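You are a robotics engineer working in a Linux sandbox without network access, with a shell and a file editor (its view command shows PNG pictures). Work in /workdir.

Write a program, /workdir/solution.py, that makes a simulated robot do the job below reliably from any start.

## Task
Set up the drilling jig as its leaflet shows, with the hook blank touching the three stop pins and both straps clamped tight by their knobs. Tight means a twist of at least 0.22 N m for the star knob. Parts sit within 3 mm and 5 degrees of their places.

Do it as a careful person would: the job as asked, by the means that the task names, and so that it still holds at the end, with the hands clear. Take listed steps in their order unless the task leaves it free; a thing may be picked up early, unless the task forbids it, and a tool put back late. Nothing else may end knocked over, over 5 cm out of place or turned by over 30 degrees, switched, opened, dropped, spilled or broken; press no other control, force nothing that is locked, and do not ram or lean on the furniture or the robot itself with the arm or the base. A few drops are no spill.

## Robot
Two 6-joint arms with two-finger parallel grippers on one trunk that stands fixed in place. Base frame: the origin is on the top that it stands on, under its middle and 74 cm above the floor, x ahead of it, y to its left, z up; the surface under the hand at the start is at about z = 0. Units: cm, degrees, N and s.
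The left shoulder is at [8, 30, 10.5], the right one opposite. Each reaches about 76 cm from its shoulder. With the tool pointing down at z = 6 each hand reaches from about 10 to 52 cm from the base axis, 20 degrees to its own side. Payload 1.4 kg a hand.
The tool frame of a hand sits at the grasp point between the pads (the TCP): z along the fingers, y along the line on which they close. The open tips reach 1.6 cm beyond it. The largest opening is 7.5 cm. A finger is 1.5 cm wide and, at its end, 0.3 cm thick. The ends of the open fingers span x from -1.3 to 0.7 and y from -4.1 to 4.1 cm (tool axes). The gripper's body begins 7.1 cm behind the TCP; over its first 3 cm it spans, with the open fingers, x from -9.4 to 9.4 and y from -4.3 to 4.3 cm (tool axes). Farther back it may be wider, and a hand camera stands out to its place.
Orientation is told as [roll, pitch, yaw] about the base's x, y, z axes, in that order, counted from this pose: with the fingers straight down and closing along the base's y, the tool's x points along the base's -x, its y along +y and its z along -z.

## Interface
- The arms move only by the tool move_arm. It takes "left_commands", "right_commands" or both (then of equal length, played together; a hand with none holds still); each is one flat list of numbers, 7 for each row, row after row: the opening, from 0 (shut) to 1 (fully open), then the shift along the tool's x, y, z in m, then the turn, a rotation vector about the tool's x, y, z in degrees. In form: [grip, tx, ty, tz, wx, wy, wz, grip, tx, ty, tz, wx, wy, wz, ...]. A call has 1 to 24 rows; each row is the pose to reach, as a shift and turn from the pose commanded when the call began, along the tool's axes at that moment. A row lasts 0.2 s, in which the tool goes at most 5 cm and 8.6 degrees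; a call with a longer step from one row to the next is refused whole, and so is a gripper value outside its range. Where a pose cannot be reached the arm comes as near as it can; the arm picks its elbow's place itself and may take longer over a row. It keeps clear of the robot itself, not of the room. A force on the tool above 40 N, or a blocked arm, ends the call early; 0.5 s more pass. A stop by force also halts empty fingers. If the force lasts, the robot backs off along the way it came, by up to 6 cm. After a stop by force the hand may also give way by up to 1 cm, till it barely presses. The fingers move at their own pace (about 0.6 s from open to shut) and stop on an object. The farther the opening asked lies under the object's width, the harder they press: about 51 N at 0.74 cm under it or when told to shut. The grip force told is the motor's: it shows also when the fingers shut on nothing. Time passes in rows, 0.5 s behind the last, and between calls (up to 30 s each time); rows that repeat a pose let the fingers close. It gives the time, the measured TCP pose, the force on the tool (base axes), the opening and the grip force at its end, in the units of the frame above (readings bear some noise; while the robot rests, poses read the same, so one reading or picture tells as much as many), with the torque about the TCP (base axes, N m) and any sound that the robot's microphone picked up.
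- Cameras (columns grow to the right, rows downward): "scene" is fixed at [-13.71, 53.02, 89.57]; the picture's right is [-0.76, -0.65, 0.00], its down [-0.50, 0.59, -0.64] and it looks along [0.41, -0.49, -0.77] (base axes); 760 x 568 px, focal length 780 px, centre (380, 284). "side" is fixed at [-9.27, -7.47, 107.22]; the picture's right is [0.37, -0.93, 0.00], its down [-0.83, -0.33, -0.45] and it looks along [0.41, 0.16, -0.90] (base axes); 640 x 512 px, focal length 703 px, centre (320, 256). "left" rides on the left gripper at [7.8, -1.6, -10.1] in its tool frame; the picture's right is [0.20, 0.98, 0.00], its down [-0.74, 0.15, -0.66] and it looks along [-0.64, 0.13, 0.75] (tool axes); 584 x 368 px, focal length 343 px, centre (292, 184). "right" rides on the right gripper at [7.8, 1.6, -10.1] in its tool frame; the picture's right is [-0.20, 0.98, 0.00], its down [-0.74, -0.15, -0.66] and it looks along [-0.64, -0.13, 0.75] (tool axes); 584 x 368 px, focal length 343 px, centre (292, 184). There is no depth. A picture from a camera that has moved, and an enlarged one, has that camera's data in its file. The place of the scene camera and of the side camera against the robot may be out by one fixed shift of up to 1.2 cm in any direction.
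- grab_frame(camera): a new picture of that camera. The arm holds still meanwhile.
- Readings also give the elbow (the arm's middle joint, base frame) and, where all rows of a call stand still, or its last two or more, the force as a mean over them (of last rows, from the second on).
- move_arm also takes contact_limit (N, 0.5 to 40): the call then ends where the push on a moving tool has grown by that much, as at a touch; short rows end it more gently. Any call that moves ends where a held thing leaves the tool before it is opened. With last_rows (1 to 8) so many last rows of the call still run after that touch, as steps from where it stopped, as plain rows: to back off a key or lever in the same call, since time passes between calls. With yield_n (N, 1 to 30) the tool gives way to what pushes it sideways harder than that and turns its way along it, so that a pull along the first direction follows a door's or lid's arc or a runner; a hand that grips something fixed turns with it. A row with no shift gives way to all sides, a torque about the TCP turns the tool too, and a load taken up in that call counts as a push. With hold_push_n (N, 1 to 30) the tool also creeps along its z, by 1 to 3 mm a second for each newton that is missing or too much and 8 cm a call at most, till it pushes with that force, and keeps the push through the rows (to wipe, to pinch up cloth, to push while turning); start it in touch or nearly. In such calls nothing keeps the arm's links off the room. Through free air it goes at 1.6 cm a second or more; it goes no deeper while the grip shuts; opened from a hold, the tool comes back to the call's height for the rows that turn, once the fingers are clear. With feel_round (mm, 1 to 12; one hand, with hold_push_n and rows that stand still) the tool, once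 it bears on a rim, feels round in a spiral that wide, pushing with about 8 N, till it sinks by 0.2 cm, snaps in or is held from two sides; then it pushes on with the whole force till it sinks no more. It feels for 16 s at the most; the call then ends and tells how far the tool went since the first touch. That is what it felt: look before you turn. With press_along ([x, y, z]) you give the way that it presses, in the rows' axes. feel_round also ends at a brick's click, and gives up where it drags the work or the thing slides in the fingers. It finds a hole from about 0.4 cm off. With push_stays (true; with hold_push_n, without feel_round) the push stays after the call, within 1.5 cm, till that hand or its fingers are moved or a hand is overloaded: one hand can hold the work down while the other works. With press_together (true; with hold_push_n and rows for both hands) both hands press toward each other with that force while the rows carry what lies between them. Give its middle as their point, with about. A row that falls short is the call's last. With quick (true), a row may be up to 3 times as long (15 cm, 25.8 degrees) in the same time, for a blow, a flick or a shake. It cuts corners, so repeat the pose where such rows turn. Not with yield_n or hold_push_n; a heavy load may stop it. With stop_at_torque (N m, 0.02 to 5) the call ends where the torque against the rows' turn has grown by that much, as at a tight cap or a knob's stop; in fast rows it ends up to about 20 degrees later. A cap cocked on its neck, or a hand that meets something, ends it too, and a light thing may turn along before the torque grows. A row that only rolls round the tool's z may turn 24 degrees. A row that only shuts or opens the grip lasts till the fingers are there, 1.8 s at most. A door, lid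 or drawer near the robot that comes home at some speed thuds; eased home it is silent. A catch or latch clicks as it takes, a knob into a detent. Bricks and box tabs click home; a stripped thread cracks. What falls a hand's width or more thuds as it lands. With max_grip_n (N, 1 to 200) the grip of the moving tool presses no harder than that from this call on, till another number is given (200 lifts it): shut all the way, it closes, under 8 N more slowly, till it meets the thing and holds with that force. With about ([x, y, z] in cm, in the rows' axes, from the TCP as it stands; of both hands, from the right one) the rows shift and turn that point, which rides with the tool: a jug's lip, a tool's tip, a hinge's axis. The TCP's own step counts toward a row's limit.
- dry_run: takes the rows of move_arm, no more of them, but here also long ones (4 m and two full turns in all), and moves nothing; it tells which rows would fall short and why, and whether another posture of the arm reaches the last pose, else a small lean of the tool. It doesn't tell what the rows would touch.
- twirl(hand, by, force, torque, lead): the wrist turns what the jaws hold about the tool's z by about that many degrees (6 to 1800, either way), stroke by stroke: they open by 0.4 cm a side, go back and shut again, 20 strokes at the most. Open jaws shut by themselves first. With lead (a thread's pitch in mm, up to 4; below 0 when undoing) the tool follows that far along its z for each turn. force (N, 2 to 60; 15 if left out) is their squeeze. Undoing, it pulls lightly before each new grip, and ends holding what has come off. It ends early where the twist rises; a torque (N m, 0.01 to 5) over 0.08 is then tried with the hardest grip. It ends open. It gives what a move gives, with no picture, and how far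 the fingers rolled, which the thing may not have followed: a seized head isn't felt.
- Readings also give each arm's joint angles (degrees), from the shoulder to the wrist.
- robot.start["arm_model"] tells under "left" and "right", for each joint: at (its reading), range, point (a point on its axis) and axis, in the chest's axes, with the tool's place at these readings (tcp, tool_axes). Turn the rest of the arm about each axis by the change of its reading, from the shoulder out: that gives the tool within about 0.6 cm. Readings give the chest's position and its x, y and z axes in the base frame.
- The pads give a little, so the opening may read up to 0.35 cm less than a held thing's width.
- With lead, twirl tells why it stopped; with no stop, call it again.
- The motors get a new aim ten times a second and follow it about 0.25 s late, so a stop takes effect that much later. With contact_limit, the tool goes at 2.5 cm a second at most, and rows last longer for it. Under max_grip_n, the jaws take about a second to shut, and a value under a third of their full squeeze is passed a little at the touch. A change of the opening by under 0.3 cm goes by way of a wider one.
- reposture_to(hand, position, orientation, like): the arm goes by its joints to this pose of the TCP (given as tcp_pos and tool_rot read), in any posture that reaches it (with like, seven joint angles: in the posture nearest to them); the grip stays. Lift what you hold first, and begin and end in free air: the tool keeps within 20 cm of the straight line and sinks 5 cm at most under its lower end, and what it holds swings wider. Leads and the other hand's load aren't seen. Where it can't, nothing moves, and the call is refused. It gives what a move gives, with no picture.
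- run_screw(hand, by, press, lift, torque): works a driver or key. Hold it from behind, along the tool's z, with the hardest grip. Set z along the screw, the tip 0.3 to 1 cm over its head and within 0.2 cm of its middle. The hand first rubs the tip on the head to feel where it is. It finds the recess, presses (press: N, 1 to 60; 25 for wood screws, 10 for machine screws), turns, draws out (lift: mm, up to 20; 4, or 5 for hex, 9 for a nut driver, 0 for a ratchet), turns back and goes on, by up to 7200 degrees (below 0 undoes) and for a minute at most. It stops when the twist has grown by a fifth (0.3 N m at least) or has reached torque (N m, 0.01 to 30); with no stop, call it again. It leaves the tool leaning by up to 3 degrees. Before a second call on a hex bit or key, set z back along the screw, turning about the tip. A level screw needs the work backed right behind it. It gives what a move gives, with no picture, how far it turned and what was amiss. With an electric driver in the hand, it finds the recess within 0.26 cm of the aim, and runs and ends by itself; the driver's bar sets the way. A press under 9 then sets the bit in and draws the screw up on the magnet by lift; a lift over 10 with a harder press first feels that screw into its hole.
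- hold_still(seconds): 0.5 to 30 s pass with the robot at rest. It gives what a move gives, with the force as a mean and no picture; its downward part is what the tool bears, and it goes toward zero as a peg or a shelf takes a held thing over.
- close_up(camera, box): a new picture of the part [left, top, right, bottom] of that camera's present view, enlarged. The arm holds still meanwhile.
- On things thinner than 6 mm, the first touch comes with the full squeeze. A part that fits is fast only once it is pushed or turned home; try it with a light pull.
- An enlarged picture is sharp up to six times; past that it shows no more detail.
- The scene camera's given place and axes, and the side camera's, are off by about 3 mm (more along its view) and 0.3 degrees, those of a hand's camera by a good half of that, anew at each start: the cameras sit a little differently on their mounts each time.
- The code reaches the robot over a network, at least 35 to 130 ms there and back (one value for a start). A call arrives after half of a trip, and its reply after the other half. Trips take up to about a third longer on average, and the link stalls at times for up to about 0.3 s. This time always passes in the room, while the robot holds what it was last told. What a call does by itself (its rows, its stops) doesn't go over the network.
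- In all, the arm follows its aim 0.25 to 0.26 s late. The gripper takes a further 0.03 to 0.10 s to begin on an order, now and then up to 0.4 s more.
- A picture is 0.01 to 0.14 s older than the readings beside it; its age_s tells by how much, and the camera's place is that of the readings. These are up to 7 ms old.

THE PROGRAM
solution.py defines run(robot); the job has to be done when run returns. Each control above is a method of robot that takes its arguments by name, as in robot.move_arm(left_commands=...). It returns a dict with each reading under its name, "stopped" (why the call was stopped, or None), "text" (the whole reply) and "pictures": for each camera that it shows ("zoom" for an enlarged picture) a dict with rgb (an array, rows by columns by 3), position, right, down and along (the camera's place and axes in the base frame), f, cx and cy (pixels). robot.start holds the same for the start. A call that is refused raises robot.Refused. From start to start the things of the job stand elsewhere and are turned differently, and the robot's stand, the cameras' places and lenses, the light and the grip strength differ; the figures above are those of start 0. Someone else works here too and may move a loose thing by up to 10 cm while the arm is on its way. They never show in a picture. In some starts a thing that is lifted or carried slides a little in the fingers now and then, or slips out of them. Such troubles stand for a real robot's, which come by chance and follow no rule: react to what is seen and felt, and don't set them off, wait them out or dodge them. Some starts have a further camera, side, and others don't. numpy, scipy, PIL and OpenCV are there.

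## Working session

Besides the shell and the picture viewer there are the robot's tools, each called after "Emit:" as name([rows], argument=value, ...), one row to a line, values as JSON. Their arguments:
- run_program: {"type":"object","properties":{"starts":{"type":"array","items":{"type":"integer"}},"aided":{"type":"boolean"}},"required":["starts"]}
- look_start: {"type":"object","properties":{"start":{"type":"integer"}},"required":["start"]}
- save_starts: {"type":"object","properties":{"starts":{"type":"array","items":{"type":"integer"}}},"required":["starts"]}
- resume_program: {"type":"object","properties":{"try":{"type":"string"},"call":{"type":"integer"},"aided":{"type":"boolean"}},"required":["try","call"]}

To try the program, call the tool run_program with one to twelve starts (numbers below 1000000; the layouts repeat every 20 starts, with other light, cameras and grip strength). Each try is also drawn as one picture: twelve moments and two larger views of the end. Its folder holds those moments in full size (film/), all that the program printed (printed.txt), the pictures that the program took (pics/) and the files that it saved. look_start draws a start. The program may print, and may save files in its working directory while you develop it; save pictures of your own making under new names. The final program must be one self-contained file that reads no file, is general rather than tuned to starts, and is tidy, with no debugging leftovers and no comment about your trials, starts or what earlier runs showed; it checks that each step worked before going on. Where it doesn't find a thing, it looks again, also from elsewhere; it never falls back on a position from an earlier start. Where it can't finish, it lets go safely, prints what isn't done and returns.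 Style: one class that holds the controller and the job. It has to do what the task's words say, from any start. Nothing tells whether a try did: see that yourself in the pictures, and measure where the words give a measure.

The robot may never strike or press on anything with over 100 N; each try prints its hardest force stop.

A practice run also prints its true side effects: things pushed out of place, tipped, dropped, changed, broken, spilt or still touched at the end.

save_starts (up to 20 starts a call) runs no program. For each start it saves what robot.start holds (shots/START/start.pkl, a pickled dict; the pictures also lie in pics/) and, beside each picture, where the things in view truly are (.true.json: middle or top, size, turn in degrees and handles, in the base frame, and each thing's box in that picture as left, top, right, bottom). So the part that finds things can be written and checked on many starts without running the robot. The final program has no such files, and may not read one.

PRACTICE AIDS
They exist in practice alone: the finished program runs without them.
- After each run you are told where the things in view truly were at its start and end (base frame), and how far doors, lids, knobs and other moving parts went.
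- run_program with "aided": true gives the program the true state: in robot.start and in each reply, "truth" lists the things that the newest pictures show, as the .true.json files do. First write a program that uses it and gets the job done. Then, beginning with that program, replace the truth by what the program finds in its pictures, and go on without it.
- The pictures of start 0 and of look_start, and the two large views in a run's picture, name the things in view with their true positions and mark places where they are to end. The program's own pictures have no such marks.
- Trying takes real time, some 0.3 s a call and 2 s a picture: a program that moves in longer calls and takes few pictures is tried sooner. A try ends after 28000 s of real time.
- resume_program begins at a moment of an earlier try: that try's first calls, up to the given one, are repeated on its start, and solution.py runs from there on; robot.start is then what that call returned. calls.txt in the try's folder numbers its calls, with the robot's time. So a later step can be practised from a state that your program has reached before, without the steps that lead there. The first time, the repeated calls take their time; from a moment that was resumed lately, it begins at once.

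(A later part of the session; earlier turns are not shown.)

```bash
cd /workdir; cat src/d_job.py
```

```text
# ---------------------------------------------------------------- the job

SHAPES = {"board": board_shape(), "plate": plate_shape(), **part_shapes()}
PINCH, FINGERTIP = np.array([-0.1, 0.0, 0.9]), np.array([(0.59, 0, 1.56), (-0.71, 0, 1.56)])
# How each part is held: its mass, its width between the pads, how high the fingertips stay over its underside,
# the hand's yaws on it and offsets along it, the turn after which it looks the same, how far it is
# lifted straight, and how deep it goes into (or over) what takes it. A push is planned like a grasp.
GRIPS = {kind: Record(mass=mass, width=width, tip=tip, yaws=yaws, offsets=offsets, period=period, rise=rise, depth=depth)
         for kind, mass, width, tip, yaws, offsets, period, rise, depth in [
             ("pin", 0.03, 1.0, 2.55, [0], [0], 15, 1.7, 1.15),
             ("blank", 0.11, 5.5, 0.45, [90], [0, 0.8, -1], 180, 0.3, 3.0),
             ("template", 0.1, 5.8, 0.04, [90, -90], [0, 1.5, -1.5], 360, 0.5, 1.42),
             ("small bush", 0.03, 1.76, 0.8, [0], [0], 15, 0.3, 0.58),
             ("large bush", 0.05, 2.26, 0.8, [0], [0], 15, 0.3, 0.58),
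             ("block", 0.5, 5.08, 0.8, [0], [0, 1], 180, 0.3, 0.73),
             ("strap", 0.2, 2.2, 0.1, [0], [0, 1.2, 2.4], 180, 0.5, 2.2),
             ("knob", 0.02, 3.8, 0.25, [0], [0], 60, 1.8, 0.4),
             ("push", 0.0, -1.4, 0.5, [0], [0], 180, 2.0, 0.0)]}
# The least and the most that each part shows of brightness, of red over green and of green over blue.
COLOURS = {"pin": [(-0.25, -0.25, -0.2), (0.2, 0.2, 0.3)], "blank": [(-0.15, -0.1, 0), (1, 0.25, 0.4)],
           "template": [(-1, 0.35, 0.35), (1, 0.9, 2)], "small bush": [(-1, -0.3, -0.2), (-0.12, 0.3, 0.15)],
           "large bush": [(-1, -0.1, 0.4), (1, 0.5, 2)], "block": [(-0.3, -0.3, -0.25), (0.2, 0.1, 0.1)],
           "strap": [(-1, -0.3, -0.2), (0, 0.1, 0.1)], "knob": [(-1, 0.45, -0.2), (1, 2, 0.3)]}
# How the round parts can topple: the height of the part's waist, how far above it the fingers take it, and for
# each way to lie its tilt, the turn after which it looks the same and the tilt to let it go at for righting.
TOPPLED = {"pin": (2.25, 1.5, [(90, 180, 1)]),
           "small bush": (1.25, 0.15, [(57, 360, 9), (90, 360, 9), (180, 30, 108)]),
           "large bush": (1.25, 0.15, [(54, 360, 12), (90, 360, 12), (180, 30, 108)]),
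           "knob": (1.85, 0.0, [(60, 360, 10), (90, 360, 15), (180, 60, 100)])}


def tipped(kind, tilt):
    """The pose of a round part that is tipped by tilt and touches level ground, with its waist over the origin."""
    frame = pose(matrix=turn(Y * tilt)) @ pose(-Z * TOPPLED[kind][0])
    return lifted(frame, -carry(frame, edges_of(SHAPES[kind], 1e3 * Y)[0])[:, 2].min())


def tip_depth(lean):
    """How far the fingertips of a leaning hand reach under the point where they pinch."""
    return 0.66 * (np.cos(np.radians(lean)) + abs(np.sin(np.radians(lean))))


def upright_grasps(grip):
    for lean, yaw, offset in product((0, 7, 13, 19, 25, 30, -10), grip.yaws, grip.offsets):
        tool = flat_pose(0, 0, grip.tip + tip_depth(lean), yaw) @ pose(-offset * X) @ tool_pose(0, lean) @ pose(-PINCH)
        yield Record(tool=tool, lean=lean, width=grip.width, opening=grip.width + 1.6, cost=(lean / 11) ** 2 + abs(offset) * 0.4)


def toppled_grasps(kind, frame):
    """Grasps across the part's axis, and makeshift ones from all round for a part that lies against something."""
    outline, middle = carry(frame, np.vstack([SKINS[kind], SHAPES[kind].points])), carry(frame, Z * sum(TOPPLED[kind][:2]))
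    for yaw, lean, aside in [*product((0, 180), (0, 12, 22, 30, 36, 42, -12, -22, -28, -33), [0]),
                             *product(range(0, 360, 30), (0, 22), (-0.45, 0.45))]:
        base = flat_pose(*middle[:2], 0, yaw) @ pose(X * aside)
        x, y, _ = carry(inverse(base), outline).T
        low, high, height = y[abs(x) < 0.7].min(), y[abs(x) < 0.7].max(), max(middle[2] + abs(aside), 0.2 + tip_depth(lean))
        tool = inverse(frame) @ base @ pose((0, (low + high) / 2, height)) @ tool_pose(0, lean) @ pose(-PINCH)
        width = high - low if yaw % 180 else GRIPS[kind].width
        yield Record(tool=tool, lean=lean, width=width, opening=width + (1.0 if aside else 1.6),
                     cost=(lean / (22 if lean > 0 else 35)) ** 2 + 5 * bool(aside) + 4 * bool(yaw % 90))


def lies_of(kind):
    """The ways a part can lie on level ground, upright first, each with the tool's poses on it, the plainest first."""
    lies = [Record(tilt=0, frame=np.eye(4), period=GRIPS[kind].period, grasps=upright_grasps(GRIPS[kind]))]
    for tilt, period, release in TOPPLED[kind][2] if kind in TOPPLED else []:
        frame = tipped(kind, tilt)
        lies.append(Record(tilt=tilt, frame=frame, period=period, release=tipped(kind, release), grasps=toppled_grasps(kind, frame)))
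    for lie in lies:
        lie.grasps = sorted(lie.grasps, key=lambda grasp: grasp.cost)
    return lies


def alike(frame, lie):
    """The frames in which a part that lies so looks as it does in this one."""
    return [frame @ inverse(lie.frame) @ flat_pose(0, 0, 0, spin) @ lie.frame for spin in range(0, 360, lie.period)]


def lie_of(part):
    return min(LIES[part.kind], key=lambda lie: abs(tilt_of(part.frame) - lie.tilt))


def is_aslant(part):
    return abs(tilt_of(part.frame) - lie_of(part).tilt) > 2.5


def same_place(part, other, within):
    """Whether two parts of one kind lie alike, with their middles this near each other."""
    middle = SKINS[part.kind].max(axis=0) * Z / 2
    return lie_of(part) is lie_of(other) and np.linalg.norm(carry(part.frame, middle) - carry(other.frame, middle)) < within


SKINS = {kind: np.vstack([skin_of(corners, 0.7) for corners in SHAPES[kind].corners]) for kind in GRIPS if kind in SHAPES}
LIES = {kind: lies_of(kind) for kind in GRIPS}
FULL_OPENING, STROKE_OPENING = 7.5, 6.2
# The wrist's reading (N m) at which a knob counts as tight; it leaves room for the joint's own friction.
KNOB_TWIST = 0.65
STEPS = ("stop pins in their holes", "blank against the pins", "template over the front pins", "bushes in the template",
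         "heel blocks on their pegs", "straps over the studs", "knobs tight")
# A small detour before each peck makes every joint take up its play on the same side.
DETOUR = np.array([0.45, 0.0, 0.0, 0.3, -0.5, 0.5])


class Trouble(Exception):
    """A step did not go as planned."""


class JigJob:
    """Controls both arms and sets up the jig. Places are told in the base frame, anchored on the plate."""

    def __init__(self, robot):
        self.robot = robot
        self.fingers = {side: finger_shape(side) for side in (-1, 1)}
        self.finger_skins = {side: np.vstack([skin_of(corners, spacing) for corners, spacing
                                              in zip(shape.corners, (0.45, 0.8, 1.8, 1.8))])
                             for side, shape in self.fingers.items()}
        self.arms = [self.new_arm("left", -1), self.new_arm("right", 1)]
        self.things, self.fixtures, self.missing, self.ruled_out = [], [], [], []
        self.room_cameras = [camera for camera in ("scene", "side") if camera in robot.start["pictures"]]
        self.note(robot.start)
        for arm in self.arms:
            arm.aim, arm.opening = arm.posture, min(arm.width, FULL_OPENING)
            self.doubt_aim(arm)

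    @staticmethod
    def new_arm(hand, side):
        """An arm's state: error is what its readings are out by, traits scale its friction and its sag."""
        palm = palm_shape(side)
        return Record(hand=hand, side=side, mount=camera_mount(side), palm=palm, posture=None, held=None, parked=False,
                      palm_skin=np.vstack([skin_of(corners, 1.5) for corners in palm.corners]),
                      error=np.zeros(len(ERROR_SIZES)), doubt=np.diag(ERROR_SIZES ** 2),
                      traits=np.ones(12), lag_doubt=np.diag([0.0] * 6 + [0.25 ** 2] * 6 + [0.4 ** 2] * 6))

    def other(self, arm):
        return self.arms[arm is self.arms[0]]

    # ------------------------------------------------------------ where the hands are

    def note(self, reply):
        """Takes in the readings of a reply."""
        for arm in self.arms:
            turned = Rotation.from_euler("xyz", reply[arm.hand + "_tool_rot"], degrees=True).as_matrix()
            posture = posture_for(arm.hand, pose(reply[arm.hand + "_tcp_pos"], turned @ FINGERS_DOWN))
            if arm.posture is not None:
                self.forget_play(arm, np.exp(-np.abs(posture - arm.posture) / 3))
            arm.posture, arm.width = posture, reply[arm.hand + "_grip_width"]
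            arm.force, arm.torque = (np.array(reply[f"{arm.hand}_wrist_{name}"]) for name in ("force", "torque"))

    @staticmethod
    def forget_play(arm, kept):
        kept = np.r_[np.ones(len(ERROR_SIZES) - 6), np.broadcast_to(kept, 6)]
        arm.error = arm.error * kept
        arm.doubt = arm.doubt * np.outer(kept, kept) + np.diag((1 - kept ** 2) * ERROR_SIZES ** 2)

    @staticmethod
    def tool(arm, posture=None):
        """Where the tool truly is, in the present posture or another."""
        chain = linkage(arm.hand, arm.posture if posture is None else posture)
        return nudged(chain.tool, error_effects(chain) @ arm.error)

    def posture_at(self, arm, tool, rounds=2):
        """The posture that truly puts the tool there."""
        reading, posture = tool, posture_for(arm.hand, tool)
        for _ in range(rounds):
            reading = nudged(reading, step_between(self.tool(arm, posture), tool))
            posture = posture_for(arm.hand, reading)
        return posture

    def posture_near(self, arm, tool):
        """Like posture_at, but the tool leans outward as far as its reach calls for."""
        side = unit(cross(Z, tool[:3, 3] - ARM_FOOT[arm.hand]))
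        for lean in range(50):
            posture = self.posture_at(arm, nudged(tool, np.r_[0, 0, 0, -lean * side]))
            if slack_of(posture) > 0.7:
                return posture
        raise Trouble("a pose is out of reach")

    # ------------------------------------------------------------ how the soft joints follow their aim

    @staticmethod
    def lag_effects(arm, posture, ways):
        """How far the aim has to lead joints that last moved these ways, for one unit of each trait."""
        sag = np.zeros(6)
        if arm.held:
            chain = linkage(arm.hand, posture)
            sag = sag_of(chain, GRIPS[arm.held.kind].mass, (chain.tool @ arm.held.hold)[:3, 3])
        return np.c_[np.diag(friction_of(posture) * ways), np.diag(-sag)]

    @staticmethod
    def doubt_aim(arm, share=1.0):
        """Allows for the commanded pose not being where it is thought to be, as after a stop."""
        carrier = step_carrier(-linkage(arm.hand, arm.posture).tool[:3, 3])
        arm.lag_doubt[:6, :6] += share ** 2 * carrier @ np.linalg.inv(spread(0.4, 0.6)) @ carrier.T

    def learn_lag(self, arm, ways, runs):
        """Learns the commanded pose and the traits from where the joints came to rest in free air."""
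        chain = linkage(arm.hand, arm.posture)
        to_joints = np.linalg.inv(error_effects(chain)[:, :6])
        effects = np.c_[-to_joints @ step_carrier(chain.tool[:3, 3]), self.lag_effects(arm, arm.posture, ways)]
        miss = arm.aim - arm.posture - effects[:, 6:] @ arm.traits
        noise = to_joints @ np.linalg.inv(spread(0.07, 0.1)) @ to_joints.T
        noise += np.diag(0.09 ** 2 + (runs < 0.3) * friction_of(arm.posture) ** 2)
        surprise = miss @ np.linalg.solve(effects @ arm.lag_doubt @ effects.T + noise, miss)
        self.doubt_aim(arm, 1.0 if surprise > 30 else 0.04)
        gain = arm.lag_doubt @ effects.T @ np.linalg.inv(effects @ arm.lag_doubt @ effects.T + noise)
        change = gain @ miss
        arm.aim, arm.traits = arm.aim - effects[:, :6] @ change[:6], np.clip(arm.traits + change[6:], 0.2, 2.5)
        arm.lag_doubt = arm.lag_doubt - gain @ effects @ arm.lag_doubt

    # ------------------------------------------------------------ moving

    def send(self, arm, aims, opening=None, **options):
        """Plays the aims as rows. Returns why the last call was stopped, or None."""
        arm.opening = arm.opening if opening is None else float(np.clip(opening, 0, FULL_OPENING))
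        arm.parked, limit = False, 3 if options.get("quick") else 1
        aims = [row for a, b in zip([arm.aim] + aims, aims)
                for row in np.linspace(a, b, int(way_length(arm.hand, a, b) / (4.3 * limit)) + 2)[1:]]
        for first in range(0, len(aims), 24):
            back, rows, spin = inverse(linkage(arm.hand, arm.aim).tool), [], np.zeros(3)
            for aim in aims[first:first + 24]:
                step = back @ linkage(arm.hand, aim).tool
                last, spin = spin, turn_vector(step)
                spin = spin - 360 * unit(spin) if np.linalg.norm(spin - last) > 180 else spin
                rows += [arm.opening / FULL_OPENING, *step[:3, 3] / 100, *spin]
            reply = self.robot.move_arm(**{arm.hand + "_commands": [float(value) for value in rows]}, **options)
            self.note(reply)
            arm.aim = arm.posture if reply["stopped"] else aim
            if arm.held and arm.width < arm.leg.grasp.width - 0.6:
                part, arm.held.frame, arm.held = arm.held, self.held_frame(arm), None
                self.doubt_aim(arm)
                self.send(arm, [arm.aim], 1.5)
                self.lose(part, "has slipped out of the fingers")
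            if reply["stopped"]:
                self.doubt_aim(arm)
                break
        return reply["stopped"]

    @staticmethod
    def rows_along(arm, knots, pace):
        """Postures through the knots, at most pace cm apart, eased at both ends."""
        knots = np.array(knots)
        marks = np.cumsum([0] + [way_length(arm.hand, a, b) + 1e-6 for a, b in zip(knots[:-1], knots[1:])])
        count = int(marks[-1] / pace * 1.3) + 1
        share = np.arange(1, count + 1) / count
        share -= 0.3 * np.sin(2 * np.pi * share) / (2 * np.pi)
        return list(np.array([np.interp(share * marks[-1], marks, column) for column in knots.T]).T)

    def follow(self, arm, legs, opening=None, pace=3.0, wait=0, free=True, **options):
        """Moves along legs of knots, after wait rows for the fingers; the aim leads by friction and sag."""
        aims, last, resting, ways, runs = [arm.aim] * wait, arm.posture, arm.posture, np.zeros(6), np.zeros(6)
        for knots, pace in zip(legs, np.broadcast_to(pace, len(legs))):
            for last in self.rows_along(arm, [last] + list(knots), pace):
                step = np.where(np.abs(last - resting) > 0.05, last - resting, 0)
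                runs = runs * (step * ways >= 0) + np.abs(step)
                ways, resting = np.where(step, np.sign(step), ways), resting + step
                aims.append(np.clip(last + self.lag_effects(arm, last, ways) @ arm.traits, JOINT_LOW, JOINT_HIGH))
        stopped = self.send(arm, aims, opening, **options)
        if free and not stopped:
            self.learn_lag(arm, ways, runs)
        return stopped

    def line(self, arm, start, end):
        """Knots on the straight way between two poses of the tool."""
        step = step_between(start, end)
        count = int(np.linalg.norm(step[:3]) / 1.5) + 1
        return [self.posture_near(arm, nudged(start, step * (index + 1) / count)) for index in range(count)]

    def shift(self, arm, *tools, pace=1.2, **options):
        """Moves the tool straight through poses near by."""
        starts = (self.tool(arm), *tools)
        return self.follow(arm, [self.line(arm, a, b) for a, b in zip(starts, tools)], pace=pace, **options)

    def relax(self, arm):
        """Takes the aim back to where the arm is, so that it stops pushing."""
        self.send(arm, [arm.posture])

    def settle(self, arm, tool, across, height):
        """Corrects the tool's pose till it rests this near to the one asked."""
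        for _ in range(3):
            miss = step_between(self.tool(arm), tool)
            if np.linalg.norm(miss[:2]) > across or abs(miss[2]) > height or np.linalg.norm(miss[3:]) > 1.2:
                self.shift(arm, tool, pace=0.4)

    def obstacles(self, *spared):
        held = [arm.held for arm in self.arms]
        return obstacles_of([thing for thing in self.fixtures + self.things
                             if not any(thing is other for other in (*spared, *held))])

    def hand_points(self, arm, opening, load=None):
        """Points all over the hand and its load, in the tool's frame."""
        points = [arm.palm_skin] + [skin + Y * side * opening / 2 for side, skin in self.finger_skins.items()]
        return np.vstack(points + ([carry(load.hold, SKINS[load.kind])] if load else []))

    def gap(self, arm, posture, points, obstacles):
        """The least distance of the hand and the arm from everything else in this posture."""
        chain = linkage(arm.hand, posture)
        tool = nudged(chain.tool, error_effects(chain) @ arm.error)
        balls, radii = arm_balls(chain)
        balls, points = balls + tool[:3, 3] - chain.tool[:3, 3], carry(tool, points)
        others, sizes = arm_balls(linkage(self.other(arm).hand, self.other(arm).rest))
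        others, sizes = np.vstack([others, balls[:10]]), np.r_[sizes + 2, radii[:10]]
        to_hand = np.linalg.norm(points[::5, None] - others, axis=2) - sizes
        to_arm = np.linalg.norm(balls[10:, None] - others[:-10], axis=2) - sizes[:-10] - radii[10:, None]
        return min(gap_to(obstacles, points), gap_to(obstacles, balls[6:], radii[6:] + 0.5), to_hand.min(), to_arm.min())

    def travel(self, arm, goal, opening=None):
        """Takes the tool up, across and down to a pose, by the lowest way that is clear."""
        start, obstacles = self.tool(arm), self.obstacles()
        points = self.hand_points(arm, arm.width if opening is None else opening, arm.held)
        far = np.linalg.norm(goal[:2, 3] - start[:2, 3]) > 4
        best, lowest = Record(gap=-9), 4.4 + start[2, 3] - carry(start, points)[:, 2].min() if far else 0
        for height in [lowest] + [height for height in (6, 8, 10, 12, 14, 16, 19) if height > lowest + 0.5]:
            tops = [lifted(end, max(0, height - end[2, 3])) for end in (start, goal)]
            try:
                up, down = self.line(arm, start, tops[0]), self.line(arm, tops[1], goal)
                over = self.posture_near(arm, tops[1])
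            except Trouble:
                continue
            drawn_in = [np.r_[np.clip(end[0], -65, 65), arm.rest[1:5], end[5]] for end in (up[-1], over)]
            for across in ([over], drawn_in + [over]):
                way = up[-1:] + self.rows_along(arm, up[-1:] + across, 1.8)
                gap = min(self.gap(arm, posture, points, obstacles) for posture in way)
                gap -= 0.5 * (len(across) > 1 and height < 12)
                if gap > best.gap + 0.1:
                    best = Record(gap=gap, legs=[up, across, down])
                if best.gap > 1.3:
                    break
            if best.gap > 1.3:
                break
        if best.gap < 0.3:
            raise Trouble("there is no clear way for the arm")
        stopped = self.follow(arm, best.legs, opening, (3.0, 3.4, 2.4))
        if stopped:
            raise Trouble(f"the arm was stopped on its way: {stopped}")

    def approach(self, arm, goal, opening=None):
        """Travels to the pose, or to above it where the hand's place is too unsure for so close a way. Returns the rise."""
        self.park(self.other(arm))
        obstacles, points = self.obstacles(), self.hand_points(arm, opening or arm.width, arm.held)
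        effects = error_effects(linkage(arm.hand, self.posture_near(arm, goal)))[:3]
        margin = min(0.4 + 2.5 * np.sqrt(np.linalg.eigvalsh(effects @ arm.doubt @ effects.T)[-1]), 2.9)
        rise = next((rise for rise in (0, 1.5, 3, 4.5)
                     if self.gap(arm, self.posture_near(arm, lifted(goal, rise)), points, obstacles) > margin), 6)
        self.travel(arm, lifted(goal, rise), opening)
        return rise

    def park(self, arm):
        if not arm.parked:
            self.travel(arm, self.tool(arm, arm.rest))
            arm.parked = True

    @staticmethod
    def folded(arm, swing):
        return np.r_[swing, posture_for(arm.hand, lifted(pose(ARM_FOOT[arm.hand] + 22 * X), 4) @ tool_pose(0))[1:]]

    def choose_rests(self):
        """Gives each arm a drawn-in posture, swung as far out of the way as the room allows."""
        obstacles = self.obstacles()
        for arm in self.arms:
            for swing in range(60, -1, -5):
                arm.rest = self.folded(arm, -arm.side * swing)
                balls, radii = arm_balls(linkage(arm.hand, arm.rest))
                if gap_to(obstacles, balls[6:], radii[6:], 6) >= 5:
                    break

    # ------------------------------------------------------------ seeing with the hands

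    def hand_view(self, arm):
        view = view_of(self.robot.grab_frame(camera=arm.hand)["pictures"][arm.hand])
        view.camera = arm.hand
        self.place_view(arm, view, self.tool(arm))
        return view

    def hand_solids(self, arm):
        """The gripper's body and its fingers, with their frames in the tool's."""
        return [(Record(solids=arm.palm.solids[:1]), np.eye(4))] + [(shape, pose(Y * side * arm.width / 2))
                                                                    for side, shape in self.fingers.items()]

    def place_view(self, arm, view, tool, margin=0.1):
        view.tool, view.frame, view.known = tool, tool @ arm.mount, None
        view.blinds = [(shape, tool @ frame, margin) for shape, frame in self.hand_solids(arm)]

    def calibrate_camera(self, arm):
        """Finds how the hand's camera sits on its mount from the open fingers in its picture."""
        view = self.hand_view(arm)
        view.frame, view.blinds = arm.mount, []
        fingers = [Record(shape=shape, frame=pose(Y * side * arm.width / 2)) for side, shape in self.fingers.items()]
        result = fit(view, fingers, [], {}, (arm.mount, arm.mount, spread(0.13, 0.2)), (6, 4, 2.5, 1.5, 1, 0.8))
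        if result.total > 0.5:
            arm.mount = view.frame

    def look(self, arm, loose=(), view=None):
        """Fits a picture of the hand's camera to the known things, and learns where the hand truly is.

        loose lists (thing, information) for things whose poses are fitted along. Each thing is left
        with the support it found. Returns the view, whose tool is the hand's true pose.
        """
        view = view or self.hand_view(arm)
        expected, effects = self.tool(arm), error_effects(linkage(arm.hand, arm.posture))
        doubt = effects @ arm.doubt @ effects.T + np.linalg.inv(spread(0.02, 0.08))
        things = [thing for thing in self.things if thing is not arm.held]
        frames = [thing.frame for thing in things]
        priors = {0: (self.plate.frame, spread((0.06, 0.06, 0.01), (0.01, 0.01, 0.15)))}
        priors.update({number: (thing.frame, information) for number, thing in enumerate(things)
                       for other, information in loose if thing is other})

        def begin_at(tool):
            self.place_view(arm, view, tool)
            if arm.held:
                view.blinds.append((arm.held.shape, tool @ arm.held.hold, 0.12))
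            for thing, frame in zip(things, frames):
                thing.frame = frame

        def attempt(tool, widths):
            begin_at(tool)
            result = fit(view, things, things, priors, (tool, expected, np.linalg.inv(doubt)), widths)
            result.frames, result.merit = [thing.frame for thing in things], result.total - result.cost / 300
            return result

        unsure = np.sqrt(np.trace(doubt[3:, 3:])) > 1.0
        results = [attempt(expected, (4, 2, 1.2, 0.8))]
        if unsure or results[0].merit < 0.7:
            begin_at(expected)
            results += [attempt(frame @ inverse(arm.mount), (6, 3, 1.5, 0.8))
                        for frame in camera_guesses(view, things, 60 if unsure else 21)]
        result = max(results, key=lambda result: result.merit)
        view.sure = result.merit > (0.3 if result.amount.sum() > 25 else 0.6)
        for number, thing in enumerate(things):
            thing.frame = result.frames[number] if view.sure else frames[number]
            thing.support, thing.shown = result.share[number] * view.sure, result.amount[number]
        if view.sure:
            gain = arm.doubt @ effects.T @ np.linalg.inv(doubt)
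            arm.error = arm.error + gain @ step_between(expected, result.pivot)
            arm.doubt = arm.doubt - gain @ (doubt - result.covariance[:6, :6]) @ gain.T
        self.place_view(arm, view, result.pivot if view.sure else expected)
        view.result, view.maps = result, {}
        return view
```

```bash
cd /workdir; cat src/e_plan.py src/f_handle.py
```

```text
    # ------------------------------------------------------------ choosing hand and grasp

    def stance(self, arm, frames, grasp, rise, obstacles, rolls=(0,)):
        """The best way for the arm to hold a part at one of the frames with this grasp, or None.

        It names that frame and the tool's pose told from it.
        """
        options, found = [], []
        for frame, roll in product(frames, rolls):
            tool = grasp.tool @ pose(PINCH + Z * -abs(roll) / 25, turn(X * roll)) @ pose(-PINCH)
            if slack_of(posture_for(arm.hand, frame @ tool)) > -15:
                high, low = (self.posture_at(arm, lifted(frame @ tool, height), 1) for height in (rise + 0.5, 0.3))
                slack = min(slack_of(low), slack_of(high))
                if slack > 1.5 and abs(low[4]) < 41:
                    cost = max(0, 6 - slack) * 0.4 + (low[5] / 80) ** 2 + abs(low[4]) / 30 + abs(roll) / 3
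                    options.append(Record(cost=cost, tool=tool, frame=frame, posture=low))
        points = self.hand_points(arm, grasp.opening - 0.2)
        for option in sorted(options, key=lambda option: option.cost):
            if found and option.cost > min(other.cost for other in found):
                break
            gap = self.gap(arm, option.posture, points, obstacles)
            above = gap > 0.12 and self.gap(arm, self.posture_at(arm, lifted(option.frame @ option.tool, 4), 1), points, obstacles)
            if above > 0.6:
                option.cost += max(0, 0.7 - gap) * 4 + max(0, 1.6 - above) * 2
                found.append(option)
        return min(found, key=lambda option: option.cost, default=None)

    @staticmethod
    def stroke_tool(seat, spin):
        """The upright tool's pose round a knob whose stud rises from seat."""
        return seat @ flat_pose(0, 0, 0, spin) @ LIES["knob"][0].grasps[0].tool

    def stroke_stance(self, arm, seat, obstacles):
        """The longest clockwise stroke of the arm about a stud, from spin to last, or None."""
        points, best, run = self.hand_points(arm, STROKE_OPENING), [], []
        for spin in range(240, -241, -10):
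            posture = self.posture_at(arm, self.stroke_tool(seat, spin), 1)
            free = abs(posture[5]) < 112 and slack_of(posture) > -1 and self.gap(arm, posture, points, obstacles) > 0.25
            run = run + [spin] if free else []
            best = max(best, run, key=len)
        if len(best) > 6:
            return Record(spin=best[0], last=best[-1], frame=seat @ flat_pose(0, 0, 0, best[0]), cost=12 - len(best) / 2)

    def best_leg(self, part, start, ends, final, known):
        """The cheapest single carry of the part from start to one of the ends, or None. known keeps stances found."""
        grip, lie, best = GRIPS[part.kind], lie_of(part), None
        threaded, rolls = final and part.kind == "knob", (0, 7, -7, 14, -14) if part.kind == "block" else (0,)
        for (number, grasp), arm in product(enumerate(lie.grasps), self.arms):
            if best and grasp.cost > best.cost or threaded and grasp.lean:
                break
            keys = [(arm.hand, number, frame.tobytes(), role) for frame, role in ((start, "pick"), (ends[0], "put"))]
            if keys[0] not in known.stances:
                known.stances[keys[0]] = self.stance(arm, alike(start, lie), grasp, grip.rise, known.obstacles, rolls)
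            if known.stances[keys[0]] and keys[1] not in known.stances:
                known.stances[keys[1]] = (self.stroke_stance(arm, ends[0], known.obstacles) if threaded else
                                          self.stance(arm, ends, grasp, grip.depth * final, known.obstacles))
            pick, put = (known.stances.get(key) for key in keys)
            if pick and put and (best is None or grasp.cost + pick.cost + put.cost < best.cost):
                best = Record(part=part, lie=lie, arm=arm, grasp=grasp, pick=pick, put=put, end=put.frame, final=final,
                              cost=grasp.cost + pick.cost + put.cost)
        return best

    def free_spots(self, part, lying, period, count=5):
        """Frames, clear of all else, at which a part that is posed as lying can be put down.

        They lie between the arms; for a toppled part, near it and where one arm has room to lean.
        """
        obstacles, spots, places = self.obstacles(part), [], []
        body, grid = carry(lying, SKINS[part.kind]) * (1, 1, 0) + Z * 0.6, grid_of(46, 2) + (56, 0)
        ranks, apart = np.hypot(grid[:, 0] - 14, abs(grid[:, 1]) + 20), 3.9
        if tilt_of(lying):
            reach = np.hypot(grid[:, 0] - 6, abs(grid[:, 1]) - 30)
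            ranks, apart = np.linalg.norm(grid - part.frame[:2, 3], axis=1) + 2 * abs(reach - 26) + 20 * (grid[:, 0] < 14), 5.9
        for place in grid[np.argsort(ranks)[:400]]:
            if len(places) < count and all(np.linalg.norm(place - other) > apart for other in places):
                frames = [flat_pose(*place, self.ground((*place, 0)), yaw) for yaw in range(0, period, 30 if tilt_of(lying) else 45)]
                free = [frame @ lying for frame in frames if self.has_room(carry(frame, body), obstacles)]
                spots, places = spots + free, places + [place] * bool(free)
        return spots

    def has_room(self, points, obstacles):
        """Whether the ground round these points is level and free, and not the jig's."""
        wide = np.vstack([points[::3] + (x, y, 0) for x, y in product((-1.8, 0, 1.8), repeat=2)])
        return np.ptp(self.ground(wide)) == 0 and self.ground(wide[0]) < PLATE_TOP and gap_to(obstacles, wide) > 0.5

    def plan(self, parts, goal):
        """The next carry of one of the parts: to the goal, one that rights it, or to a spot from where a hand can do so."""
        best, least, tasks = None, np.inf, []
        for part in parts:
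            lie, known = lie_of(part), Record(obstacles=self.obstacles(part), stances={})
            ends = self.free_spots(part, lie.release, 360, 7) if lie.tilt else alike(goal, lie)
            leg = ends and self.best_leg(part, part.frame, ends, not lie.tilt, known)
            tasks += [(part, lie, ends, known)] * bool(ends)
            if leg and leg.cost < least:
                best, least = leg, leg.cost
        for part, lie, ends, known in tasks:
            for spot in self.free_spots(part, lie.frame, lie.period) if least > 7 + 4 * bool(lie.tilt) else []:
                second = self.best_leg(part, spot, ends, not lie.tilt, known)
                first = second and second.cost + 5 < least and self.best_leg(part, part.frame, alike(spot, lie), False, known)
                if first and first.cost + second.cost + 5 < least:
                    best, least = first, first.cost + second.cost + 5
        if best is None:
            self.lose(parts[0], "lies where no hand can take it")
        return best

    # ------------------------------------------------------------ handling parts

    def held_frame(self, arm):
        return self.tool(arm) @ arm.held.hold

    def inspect(self, arm, part, information=None):
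        """Fits the pose of a part that lies before the hand, and makes sure that it is there."""
        if information is None:
            information = spread((0.3, 0.3, 0.12), 4) if is_aslant(part) else spread((0.3, 0.3, 0.03), (0.4, 0.4, 4))
        frame = part.frame
        view = self.look(arm, [(part, information)])
        if part.support < 0.8:
            others = [thing for thing in self.things if thing is not part]
            mark_known(view, others)
            found = fit_near(view, part.shape, [frame], np.insert(grid_of(2.0, 0.1), 2, 0, axis=1), others, information)
            if found.support > max(part.support + 0.08, 0.55):
                part.frame = found.frame
                self.look(arm, [(part, information)], view)
        if part.support < 0.47:
            part.frame = frame
            self.ruled_out.append((part.kind, frame[:3, 3]))
            self.lose(part, "is not where it was")

    def play_of(self, part, play, drop=np.zeros(3)):
        """The information on a held part's pose, which can slide along the pads, mostly by drop, and pivot between them."""
        carrier, pivot = step_carrier(part.hold[:3, 3] - PINCH), min(1.2, 3 / np.abs(SKINS[part.kind]).max())
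        doubt = np.linalg.inv(spread(np.array([0.06, 0.02, 0.06]) * play + 0.002, np.array([0.4, pivot, 0.4]) * play + 0.05))
        doubt[:3, :3] += np.outer(drop, drop)
        doubt[4, 4] += (drop @ drop) * (3 * pivot) ** 2
        return np.linalg.inv(carrier @ doubt @ carrier.T)

    def watch(self, arm, fresh=False):
        """Looks at the surroundings, and at how the part sits in the hand. Returns whether it has slid."""
        part, view = arm.held, self.look(arm)
        others = [Record(shape=thing.shape, frame=inverse(view.tool) @ thing.frame) for thing in self.things if thing is not part]
        down = -view.tool[2, :3] * (1, 0, 1)
        self.place_view(arm, view, np.eye(4), -0.03)
        mark_known(view, others)
        best = kept = fit_alone(view, part.shape, part.hold, others, (part.hold, self.play_of(part, 1.0 if fresh else 0.05)))
        if kept.support < 0.85:
            step = 22 / np.abs(SKINS[part.kind]).max()
            turns = [Y * step * count for count in (0, -1, 1, -2, 2)] + [X * 7, X * -7]
            holds = [pose(PINCH, turn(vector)) @ pose(-PINCH) @ part.hold for vector in turns]
            shifts = np.insert(grid_of(1.4, 0.07) + (0, 0.6), 1, 0, axis=1)
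            loose = fit_near(view, part.shape, holds, shifts[abs(shifts[:, 0]) < 1], others, self.play_of(part, 3))
            sunk = fit_alone(view, part.shape, loose.frame, others, (part.hold, self.play_of(part, 0.6, down)))
            best = max((kept, 0), (sunk, 0.13), (loose, 0.22), key=lambda pair: pair[0].support - pair[1])[0]
        part.hold, part.support = best.frame, best.support
        return best is not kept

    @staticmethod
    def overlap(kind, frame, tool):
        """How far a part at frame reaches above the fingertips of a tool that is told from that frame."""
        return carry(frame, SKINS[kind])[:, 2].max() - carry(frame @ tool, FINGERTIP)[:, 2].min()

    def pick(self, leg):
        arm, part, grip = leg.arm, leg.part, GRIPS[leg.part.kind]
        part.frame, over = leg.pick.frame, self.overlap(part.kind, leg.lie.frame, leg.grasp.tool) + 0.6
        self.approach(arm, lifted(part.frame @ leg.pick.tool, over + 1.2), leg.grasp.opening)
        self.inspect(arm, part)
        self.shift(arm, lifted(part.frame @ leg.pick.tool, over), part.frame @ leg.pick.tool, pace=1.0)
        self.inspect(arm, part)
        self.settle(arm, part.frame @ leg.pick.tool, 0.16, 0.13)
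        self.send(arm, [arm.aim], 0, max_grip_n=200)
        if abs(arm.width - leg.grasp.width + 0.1) > 0.35:
            self.shift(arm, lifted(self.tool(arm), over + 1.2), opening=max(arm.width + 1, leg.grasp.opening), wait=2)
            self.ruled_out.append((part.kind, part.frame[:3, 3]))
            self.lose(part, "did not come between the fingers")
        planned, found = inverse(leg.grasp.tool), inverse(self.tool(arm)) @ part.frame
        arm.held, arm.leg, part.hold = part, leg, nudged(planned, step_between(planned, found) * (1, 0, 1, 0, 1, 0))
        on_jig = self.ground(part.frame[:3, 3]) == PLATE_TOP
        self.shift(arm, lifted(self.tool(arm), max(grip.rise, grip.depth * on_jig) + 0.9), pace=0.8)
        self.forget_play(arm, 0.3)
        self.watch(arm, fresh=True)
        if self.overlap(part.kind, leg.lie.frame, inverse(part.hold)) < 0.55 * (over - 0.6) and grip.rise < 1 and not on_jig:
            leg.end, leg.final = part.frame, False

    def peck(self, arm, frame, press):
        """Lifts the held part and brings it straight down on frame, with a light push and the weight of press kg."""
        hold, now = inverse(arm.held.hold), self.held_frame(arm)
        up, over = (self.posture_near(arm, lifted(place, frame[2, 3] + 0.45 - place[2, 3]) @ hold) for place in (now, frame))
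        down = self.line(arm, lifted(frame, 0.45) @ hold, lifted(frame, -0.45) @ hold)
        down.append(down[-1] + sag_of(linkage(arm.hand, down[-1]), press, frame[:3, 3]))
        legs = [[up if now[2, 3] < frame[2, 3] + 0.3 else over], [over + DETOUR], [over], down]
        return self.follow(arm, legs, pace=(0.7, 0.9, 0.9, 0.3), free=False)

    def enter(self, arm, goal):
        """Pecks about till the held part finds its hole, or its peg, and takes it down to the goal."""
        depth = GRIPS[arm.held.kind].depth
        entry, spots = lifted(goal, depth), grid_of(0.6, 0.03)
        drift, slid = np.zeros(2), True
        for count in range(36):
            if slid:
                odds, touches = (1 + (spots ** 2).sum(axis=1) / 0.03) ** -2.5, [0.0]
            offset = spots[cv2.GaussianBlur(odds.reshape(41, 41), (0, 0), 2.5).argmax()]
            rim, twist = np.median(touches[-5:]), (0, 0.6, -0.6)[count % 3] * (count > 8)
            self.peck(arm, nudged(entry, np.r_[offset - drift, rim, 0, 0, twist]), min(0.1 * count, 0.35))
            landed = step_between(entry, self.held_frame(arm))
            if landed[2] < rim - 0.13 and self.lower(arm, lifted(goal, rim)) < 0.35 * depth:
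                return
            touches.append(landed[2])
            odds *= 1 - 0.85 * np.exp(-0.5 * ((spots - landed[:2]) ** 2).sum(axis=1) / 0.06 ** 2)
            drift += np.clip(landed[:2] - offset, -0.3, 0.3) * max(0.25, 0.6 / (count + 1))
            slid = (count % 6 == 3 or landed[2] > rim + 0.3) and self.watch(arm)
        raise Trouble(f"the {arm.held.kind} does not go in")

    def lower(self, arm, goal):
        """Takes the held part straight down to the goal's height. Returns how far it stays above it."""
        push = 0.7
        while push < 1.3:
            now = self.held_frame(arm)
            height = max(now[2, 3] - push, goal[2, 3] - push / 3)
            self.shift(arm, pose((*now[:2, 3], height), goal[:3, :3]) @ inverse(arm.held.hold), pace=0.35, free=False)
            left = self.held_frame(arm)[2, 3] - goal[2, 3]
            if left < 0.1:
                break
            push += 0.4 * (now[2, 3] - goal[2, 3] - left < 0.1)
        return left

    def let_go(self, arm, relax=True):
        """Opens the fingers and takes them up, clear of the part."""
        part = arm.held
        part.frame = self.held_frame(arm)
        if relax:
            self.relax(arm)
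        if carry(inverse(part.hold), FINGERTIP)[:, 2].min() < 0.08 and part.kind == "template":
            self.shift(arm, lifted(self.tool(arm), 0.2), pace=0.3, free=False)
        arm.held = None
        self.forget_play(arm, 0.3)
        clear = lifted(self.tool(arm), self.overlap(part.kind, part.frame, inverse(part.hold)) + 1.2)
        self.shift(arm, clear, opening=arm.width + 1.5, wait=2, pace=1.0)

    def carry_on(self, arm):
        """Takes the held part to just above the end of its leg."""
        leg = arm.leg
        over = lifted(leg.end, GRIPS[leg.part.kind].depth * leg.final + 1.4)
        rise = self.approach(arm, over @ inverse(leg.part.hold))
        self.watch(arm)
        if rise > 2:
            self.shift(arm, over @ inverse(leg.part.hold))
            self.watch(arm)

    def bring(self, kind, goal):
        """Gets a part of this kind into a hand above the goal, by way of the other hand if need be. Returns that arm."""
        for _ in range(7):
            if not any(arm.held for arm in self.arms):
                self.search()
                self.pick(self.plan(self.spare(kind), goal))
            arm = next(arm for arm in self.arms if arm.held)
            self.carry_on(arm)
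            if arm.leg.final:
                return arm
            self.put_down(arm)
        raise Trouble(f"no hand can take the {kind} to its place")

    def spare(self, kind):
        """The parts of this kind that are still to be placed; one that has fallen on the jig goes first."""
        parts = [thing for thing in self.things if thing.kind == kind and not thing.placed]
        return [part for part in parts if self.ground(part.frame[:3, 3]) == PLATE_TOP] or parts

    def set_on(self, arm, frame):
        """Brings the held part down on a flat place."""
        hold = inverse(arm.held.hold)
        self.shift(arm, lifted(frame, max(0.5, self.held_frame(arm)[2, 3] - frame[2, 3] - 0.6)) @ hold,
                   lifted(frame, 0.5) @ hold, pace=0.5)
        self.settle(arm, lifted(frame, 0.5) @ hold, 0.17, 0.3)
        if self.lower(arm, frame) > 0.5:
            raise Trouble(f"something is in the way of the {arm.held.kind}")

    def put_down(self, arm, doubtful=False):
        """Ends a leg on open ground. A part that may not lie as planned is left to be looked for anew."""
        leg = arm.leg
        self.set_on(arm, leg.end)
        self.let_go(arm)
        leg.part.frame[2, 3] = leg.end[2, 3]
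        if doubtful or leg.lie.tilt:
            self.forget(leg.part)
        else:
            self.inspect(arm, leg.part)

    def set_aside(self, arm):
        """Puts the held part down on a free spot."""
        leg, obstacles = arm.leg, self.obstacles()
        for spot in self.free_spots(leg.part, leg.lie.frame, leg.lie.period, 12):
            stance = self.stance(arm, alike(spot, leg.lie), leg.grasp, 0, obstacles)
            if stance:
                leg.end, leg.final = stance.frame, False
                self.carry_on(arm)
                return self.put_down(arm, doubtful=True)
        raise Trouble(f"there is no free spot for the {leg.part.kind}")

    def set_down_here(self, arm):
        """Lowers the held part onto whatever is under it, and lets go."""
        now = self.held_frame(arm)
        points = carry(now, SKINS[arm.held.kind])
        self.lower(arm, lifted(now, (heights_of(self.obstacles(), points) - points[:, 2]).max()))
        self.let_go(arm)
```

```bash
cd /workdir; cat src/e_scene.py
```

```text
    # ------------------------------------------------------------ the scene

    def lay_out(self, frame):
        """Sets down the board, the plate and the parts that have rests on the board."""
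        self.board = Record(kind="board", shape=SHAPES["board"], frame=frame)
        self.plate = Record(kind="plate", shape=SHAPES["plate"], frame=frame)
        pole = new_shape(1)
        add_cylinder(pole, 0, 0, 6, 0, 90, 0)
        self.fixtures = [Record(shape=room_shape(), frame=frame), Record(shape=pole, frame=np.eye(4))]
        rests = [("pin", PIN_RESTS, BOARD_TOP, 0), ("template", [TEMPLATE_REST], 2.2, 0),
                 ("strap", STRAP_RESTS, 2.2, 90), ("knob", KNOB_RESTS, 2.0, 0)]
        self.rests = [(kind, frame @ flat_pose(x, y, height, yaw)) for kind, places, height, yaw in rests for x, y in places]
        self.things = [self.board, self.plate] + [self.new_part(*rest) for rest in self.rests]

    def new_part(self, kind, frame):
        return Record(kind=kind, shape=SHAPES[kind], frame=frame, placed=False)

    def on_plate(self, x, y, z=PLATE_TOP):
        return self.plate.frame @ flat_pose(x, y, z)

    def ground(self, points):
        """The height of the table, the board or the plate under each point."""
        x, y = carry(inverse(self.board.frame), points).T[:2]
        on_board, on_plate = (abs(x - 12.25) < 26) & (abs(y) < 43), (abs(x) < 10.25) & (abs(y) < 12)
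        return np.where(on_plate, PLATE_TOP, on_board * BOARD_TOP)

    @staticmethod
    def resting(kind, lie, base, obstacles):
        """How a part that lies this way on the level frame base comes to rest on the obstacles there, maybe aslant."""
        skin = carry(lie.frame, SKINS[kind])
        for _ in range(2):
            points = carry(base, skin - Z * skin[:, 2].min())
            levers, lacks = points[:, :2] - base[:2, 3], heights_of(obstacles, points) - points[:, 2]
            change = linprog((0.1, 0.1, 0.1, 0.1, 1), -np.c_[levers, -levers, np.ones(len(levers))], -lacks,
                             bounds=[(0, 0.35)] * 4 + [(None, None)]).x
            base = nudged(base, np.r_[0, 0, change[4], np.degrees([change[1] - change[3], change[2] - change[0], 0])])
        return base @ lie.frame

    # ------------------------------------------------------------ finding things

    def room_view(self, camera):
        """A picture of one of the room's cameras, with what the robot hides in it."""
        view = view_of(self.robot.grab_frame(camera=camera)["pictures"][camera])
        view.camera, body = camera, new_shape(1)
        add_cylinder(body, 0, 0, 3, 0, 80, 0)
        for arm in self.arms:
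            balls, radii = arm_balls(linkage(arm.hand, arm.posture))
            for ends in ((0, 2), (3, 9), (10, 11), (12, 18), (19, 20), (21, 23)):
                add_solid(body, np.vstack([balls[end] + 1.15 * radii[end] * BALL for end in ends]))
            view.blinds += [(shape, self.tool(arm) @ frame, 0.3) for shape, frame in self.hand_solids(arm)]
        view.blinds.append((body, np.eye(4), 0.0))
        return view

    def register(self, view, shift=0.8):
        """Corrects the place of a room's camera by the things it shows. Returns how well they fit."""
        pivot, told = self.plate.frame, view.frame
        best = Record(total=0.0, frame=told)
        for frame in [told] + camera_guesses(view, self.things, 15):
            view.frame, blinds = frame, view.blinds
            result = fit(view, self.things, self.things, {}, (frame @ inverse(told) @ pivot, pivot, spread(shift, 0.3)))
            view.blinds = blinds
            best = max(best, Record(total=result.total, frame=view.frame), key=lambda found: found.total)
        view.frame = best.frame
        return best.total

    def find_board(self, view):
        """Returns the frame of the board as this view shows it, and how well it fits."""
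        shifts = np.c_[grid_of(28, 0.7), np.zeros(81 * 81)]
        shifts, found = shifts[abs(shifts[:, 0]) < 16], []
        blur = max(1.0, round(0.5 * scale_at(view, 34 * X), 1))
        for yaw in range(-20, 21, 2):
            self.lay_out(flat_pose(34, 0, 0, yaw))
            scores = place_scores(view, self.things, shifts, blur, 400)
            found += [(scores[index], flat_pose(*shifts[index] + 34 * X, yaw)) for index in peaks_of(scores, shifts, 2, 2)]
        best, told = Record(total=0.0, frame=None), view.frame
        for _, frame in sorted(found, key=lambda guess: -guess[0])[:3]:
            self.lay_out(frame)
            blinds = view.blinds
            result = fit(view, self.things, self.things, {}, (frame, frame, spread((3, 3, 0.3), (0.2, 0.2, 3))))
            seen = frame @ inverse(result.pivot) @ frame
            view.frame, view.blinds = told, blinds
            if result.total > best.total:
                best = Record(total=result.total, frame=flat_pose(*seen[:2, 3], 0, yaw_of(seen)))
        return best

    def mask_known(self, view):
        """Blots out of the view what the known things and the robot account for."""
        width, height = view.size
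        pixels = np.stack(np.meshgrid(np.arange(1, width, 3), np.arange(1, height, 3)), axis=-1)
        low, high = (points_at(view, pixels.reshape(-1, 2), z + 0.05) for z in (BOARD_TOP, PLATE_TOP))
        points = np.where(self.ground(high)[:, None] == PLATE_TOP, high, low)
        mask = in_sight(view, points, self.things).reshape(pixels.shape[:2]).astype(np.uint8)
        mask = cv2.resize(cv2.erode(mask, np.ones((2, 2))), (width, height), interpolation=cv2.INTER_NEAREST)
        view.mask, view.maps = mask.astype(np.float32), {}

    def guesses(self, view, kind, lies, middle, reach, count):
        """The likeliest frames of a part within reach of middle, count for each of these ways to lie."""
        shape, obstacles, frames = SHAPES[kind], self.obstacles(), []
        for lie in lies:
            skin = carry(lie.frame, SKINS[kind])
            radius = np.linalg.norm(skin[:, :2], axis=1).max()
            spacing = np.clip(0.14 * radius, 0.2, 0.6)
            spots = np.insert(grid_of(reach, spacing) + middle[:2], 2, 0, axis=1)
            local = carry(inverse(self.board.frame), spots)
            spots = spots[(spots[:, 0] > 4) & (local[:, 0] < 34) & (local[:, 1] > -60) & (local[:, 1] < 55)]
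            spots[:, 2] = heights_of(obstacles, spots)
            pixels = project(view, spots + Z * skin[:, 2].max())
            spots = spots[in_picture(view, pixels, -radius * scale_at(view, middle) / 2) & (spots[:, 2] < KNOB_SEAT + 0.1)]
            if len(spots):
                yaws = np.linspace(0, lie.period, max(1, int(np.radians(lie.period) * radius / spacing / 1.6)), endpoint=False)
                scores = spot_scores(view, shape, [flat_pose(0, 0, 0, yaw) @ lie.frame for yaw in yaws], spots, spacing)
                suits = np.mean([likeness(view, spots + Z * skin[:, 2].max() * 0.6 + radius / 4 * aside, COLOURS[kind])
                                 for aside in (X, -X, Y, -Y)], axis=0)
                frames += [self.resting(kind, lie, flat_pose(*spots[index], yaws[scores[:, index].argmax()]), obstacles)
                           for index in peaks_of(scores.max(axis=0) * suits, spots, 1.2, count)]
        return frames

    def enlarged(self, view, part):
        """A closer picture of the part by the same camera; the view itself, if that shows it large enough."""
        pixels = project(view, carry(part.frame, np.vstack(part.shape.corners)))
        scale = scale_at(view, part.frame[:3, 3])
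        half = max(((np.ptp(pixels, axis=0) + 4 * scale) / view.size).max(), scale / 22, 1 / 6) * view.size / 2
        if half[0] > 0.35 * view.size[0]:
            return view
        middle = np.clip((pixels.min(axis=0) + pixels.max(axis=0)) / 2, half, view.size - half)
        box = [int(edge) for edge in (*middle - half, *middle + half)]
        close = view_of(self.robot.close_up(camera=view.camera, box=box)["pictures"]["zoom"])
        close.frame, close.blinds = view.frame, view.blinds
        mark_known(close, self.things)
        return close

    def confirm(self, view, part, widths):
        """Fits a part that may lie there. Returns how far the view bears out its edges and its colour."""
        lying = spread((0.4, 0.4, 0.15), 4) if is_aslant(part) else spread((0.5, 0.5, 0.06), (0.7, 0.7, 5))
        found = fit_alone(view, part.shape, part.frame, self.things, (part.frame, lying), widths)
        part.frame, whole = found.frame, visible_edges(view, [part], [part], whole=True).weights.sum()
        inside = carry(part.frame, 0.8 * SKINS[part.kind] + 0.2 * SKINS[part.kind].mean(axis=0))
        inside = inside[in_sight(view, inside, self.things)]
        suits = np.percentile(likeness(view, inside, COLOURS[part.kind]), 40) if len(inside) else 0
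        return found.support * min(1, found.amount / (0.55 * whole + 1e-9)) * suits

    def find(self, view, kind, frames, hints):
        """The frame, of these or near one, at which the view bears out a part of this kind, or None.

        A faint match counts only where an earlier view had one too; hints keeps those.
        """
        doubts = 1 if view.camera in self.room_cameras else 2
        parts = [self.new_part(kind, frame) for frame in frames + [hint.frame for hint in hints] if doubts > sum(
            other == kind and np.linalg.norm(frame[:3, 3] - place) < 1.5 for other, place in self.ruled_out)]
        parts = [part for part in parts if not any(same_place(part, thing, 0.8) for thing in self.things if thing.kind == kind)]
        for part in parts:
            part.support = self.confirm(view, part, (3, 1.5, 0.8))
        checked = []
        for part in sorted(parts, key=lambda part: -part.support):
            if part.support < 0.4 or len(checked) == 4 or any(other.support > 0.8 for other in checked):
                break
            if not any(same_place(part, other, 0.3) for other in checked):
                part.support = self.confirm(self.enlarged(view, part), part, (5, 2.5, 1.2, 0.8))
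                checked.append(part)
        best = max(checked, key=lambda part: part.support, default=None)
        if best and best.support > (0.5 if any(same_place(best, hint, 0.6) for hint in hints) else 0.68):
            return best.frame
        hints += [part for part in checked if part.support > 0.5]

    def forget(self, part):
        self.things = [thing for thing in self.things if thing is not part]
        self.missing.append(part)

    def lose(self, part, why):
        self.forget(part)
        raise Trouble(f"the {part.kind} {why}")

    def sight_pose(self, arm, swing, radius):
        """A high pose from which the hand's camera looks down on what lies a little beyond radius."""
        return flat_pose(*ARM_FOOT[arm.hand][:2], 15, swing) @ pose(np.clip(radius, 15, 38) * X) @ tool_pose(0)

    def hand_views(self, arm, sights):
        for swing, radius in sights:
            try:
                self.park(self.other(arm))
                self.travel(arm, self.sight_pose(arm, swing, radius), FULL_OPENING)
            except Trouble:
                continue
            view = self.look(arm)
            for thing in self.things[2:]:
                if view.sure and not thing.placed and thing.shown > 15 and thing.support < 0.15:
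                    self.forget(thing)
            yield view, points_at(view, view.centre[None] * (1, 0.6), BOARD_TOP)[0], 24

    def room_views(self):
        for camera in self.room_cameras:
            view = self.room_view(camera)
            if self.register(view) > 0.35:
                yield view, self.plate.frame[:3, 3], 62

    def search_views(self, last):
        """Views, each with the middle and the reach of a search in it: near the last place first, then from elsewhere."""
        if last is None:
            yield from self.room_views()
        else:
            arm = min(self.arms, key=lambda arm: np.linalg.norm(last[:3, 3] - ARM_FOOT[arm.hand]) + 25 * arm.parked)
            x, y, _ = last[:3, 3] - ARM_FOOT[arm.hand]
            yield from self.hand_views(arm, [(np.degrees(np.arctan2(y, x)), np.hypot(x, y) + step) for step in (-3, -13)])
        for arm in self.arms:
            self.park(arm)
        yield from self.room_views()
        for arm in self.arms[::-1]:
            swings = arm.side * np.array([-50, -15, 20, 55])
            yield from self.hand_views(arm, [(swing, 16) for swing in swings] + [(swing, 32) for swing in swings[::-1]])

    def search(self, likely=()):
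        """Looks for the missing parts till all are found. likely lists (kind, frame) to try besides the open ground."""
        hints = {kind: [] for kind in COLOURS}
        for number, (view, middle, reach) in enumerate(self.search_views(self.missing[0].frame) if self.missing else ()):
            for part in list(self.missing):
                frames, lies = [frame for kind, frame in [*likely, *self.rests] if kind == part.kind], LIES[part.kind]
                mark_known(view, self.things)
                if part.frame is not None:
                    below = flat_pose(*part.frame[:2, 3], 0, yaw_of(part.frame))
                    frames.append(self.resting(part.kind, lies[0], below, self.obstacles()))
                    frames += self.guesses(view, part.kind, lies, part.frame[:3, 3], 7, 4)
                elif number < len(self.room_cameras):
                    lies = lies[:1]
                self.mask_known(view)
                frames += self.guesses(view, part.kind, lies, middle, reach, 6)
                found = self.find(view, part.kind, frames, hints[part.kind])
                if found is not None:
                    part.frame = found
                    self.things.append(part)
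                    self.missing = [other for other in self.missing if other is not part]
                    hints[part.kind] = [hint for hint in hints[part.kind] if not same_place(hint, part, 3)]
            if not self.missing:
                return
        if self.missing and self.ruled_out:
            self.ruled_out = []
            self.search(likely)
        elif self.missing:
            raise Trouble(f"the {self.missing[0].kind} is nowhere to be seen")

    def survey(self):
        """Finds the board and the loose parts, and where the hands truly are."""
        for _ in range(2):
            found = max((self.find_board(self.room_view(camera)) for camera in self.room_cameras), key=lambda one: one.total)
            if found.total > 0.45:
                break
            for arm in self.arms:
                self.follow(arm, [[self.folded(arm, arm.posture[0])]])
        else:
            self.things = []
            raise Trouble("the jig is nowhere to be seen")
        self.lay_out(found.frame)
        self.choose_rests()
        for arm in self.arms:
            self.calibrate_camera(arm)
            self.look(arm)
        self.missing = [self.new_part(kind, None) for kind in ("blank", "block", "block", "large bush", "small bush")]
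        self.search()
```

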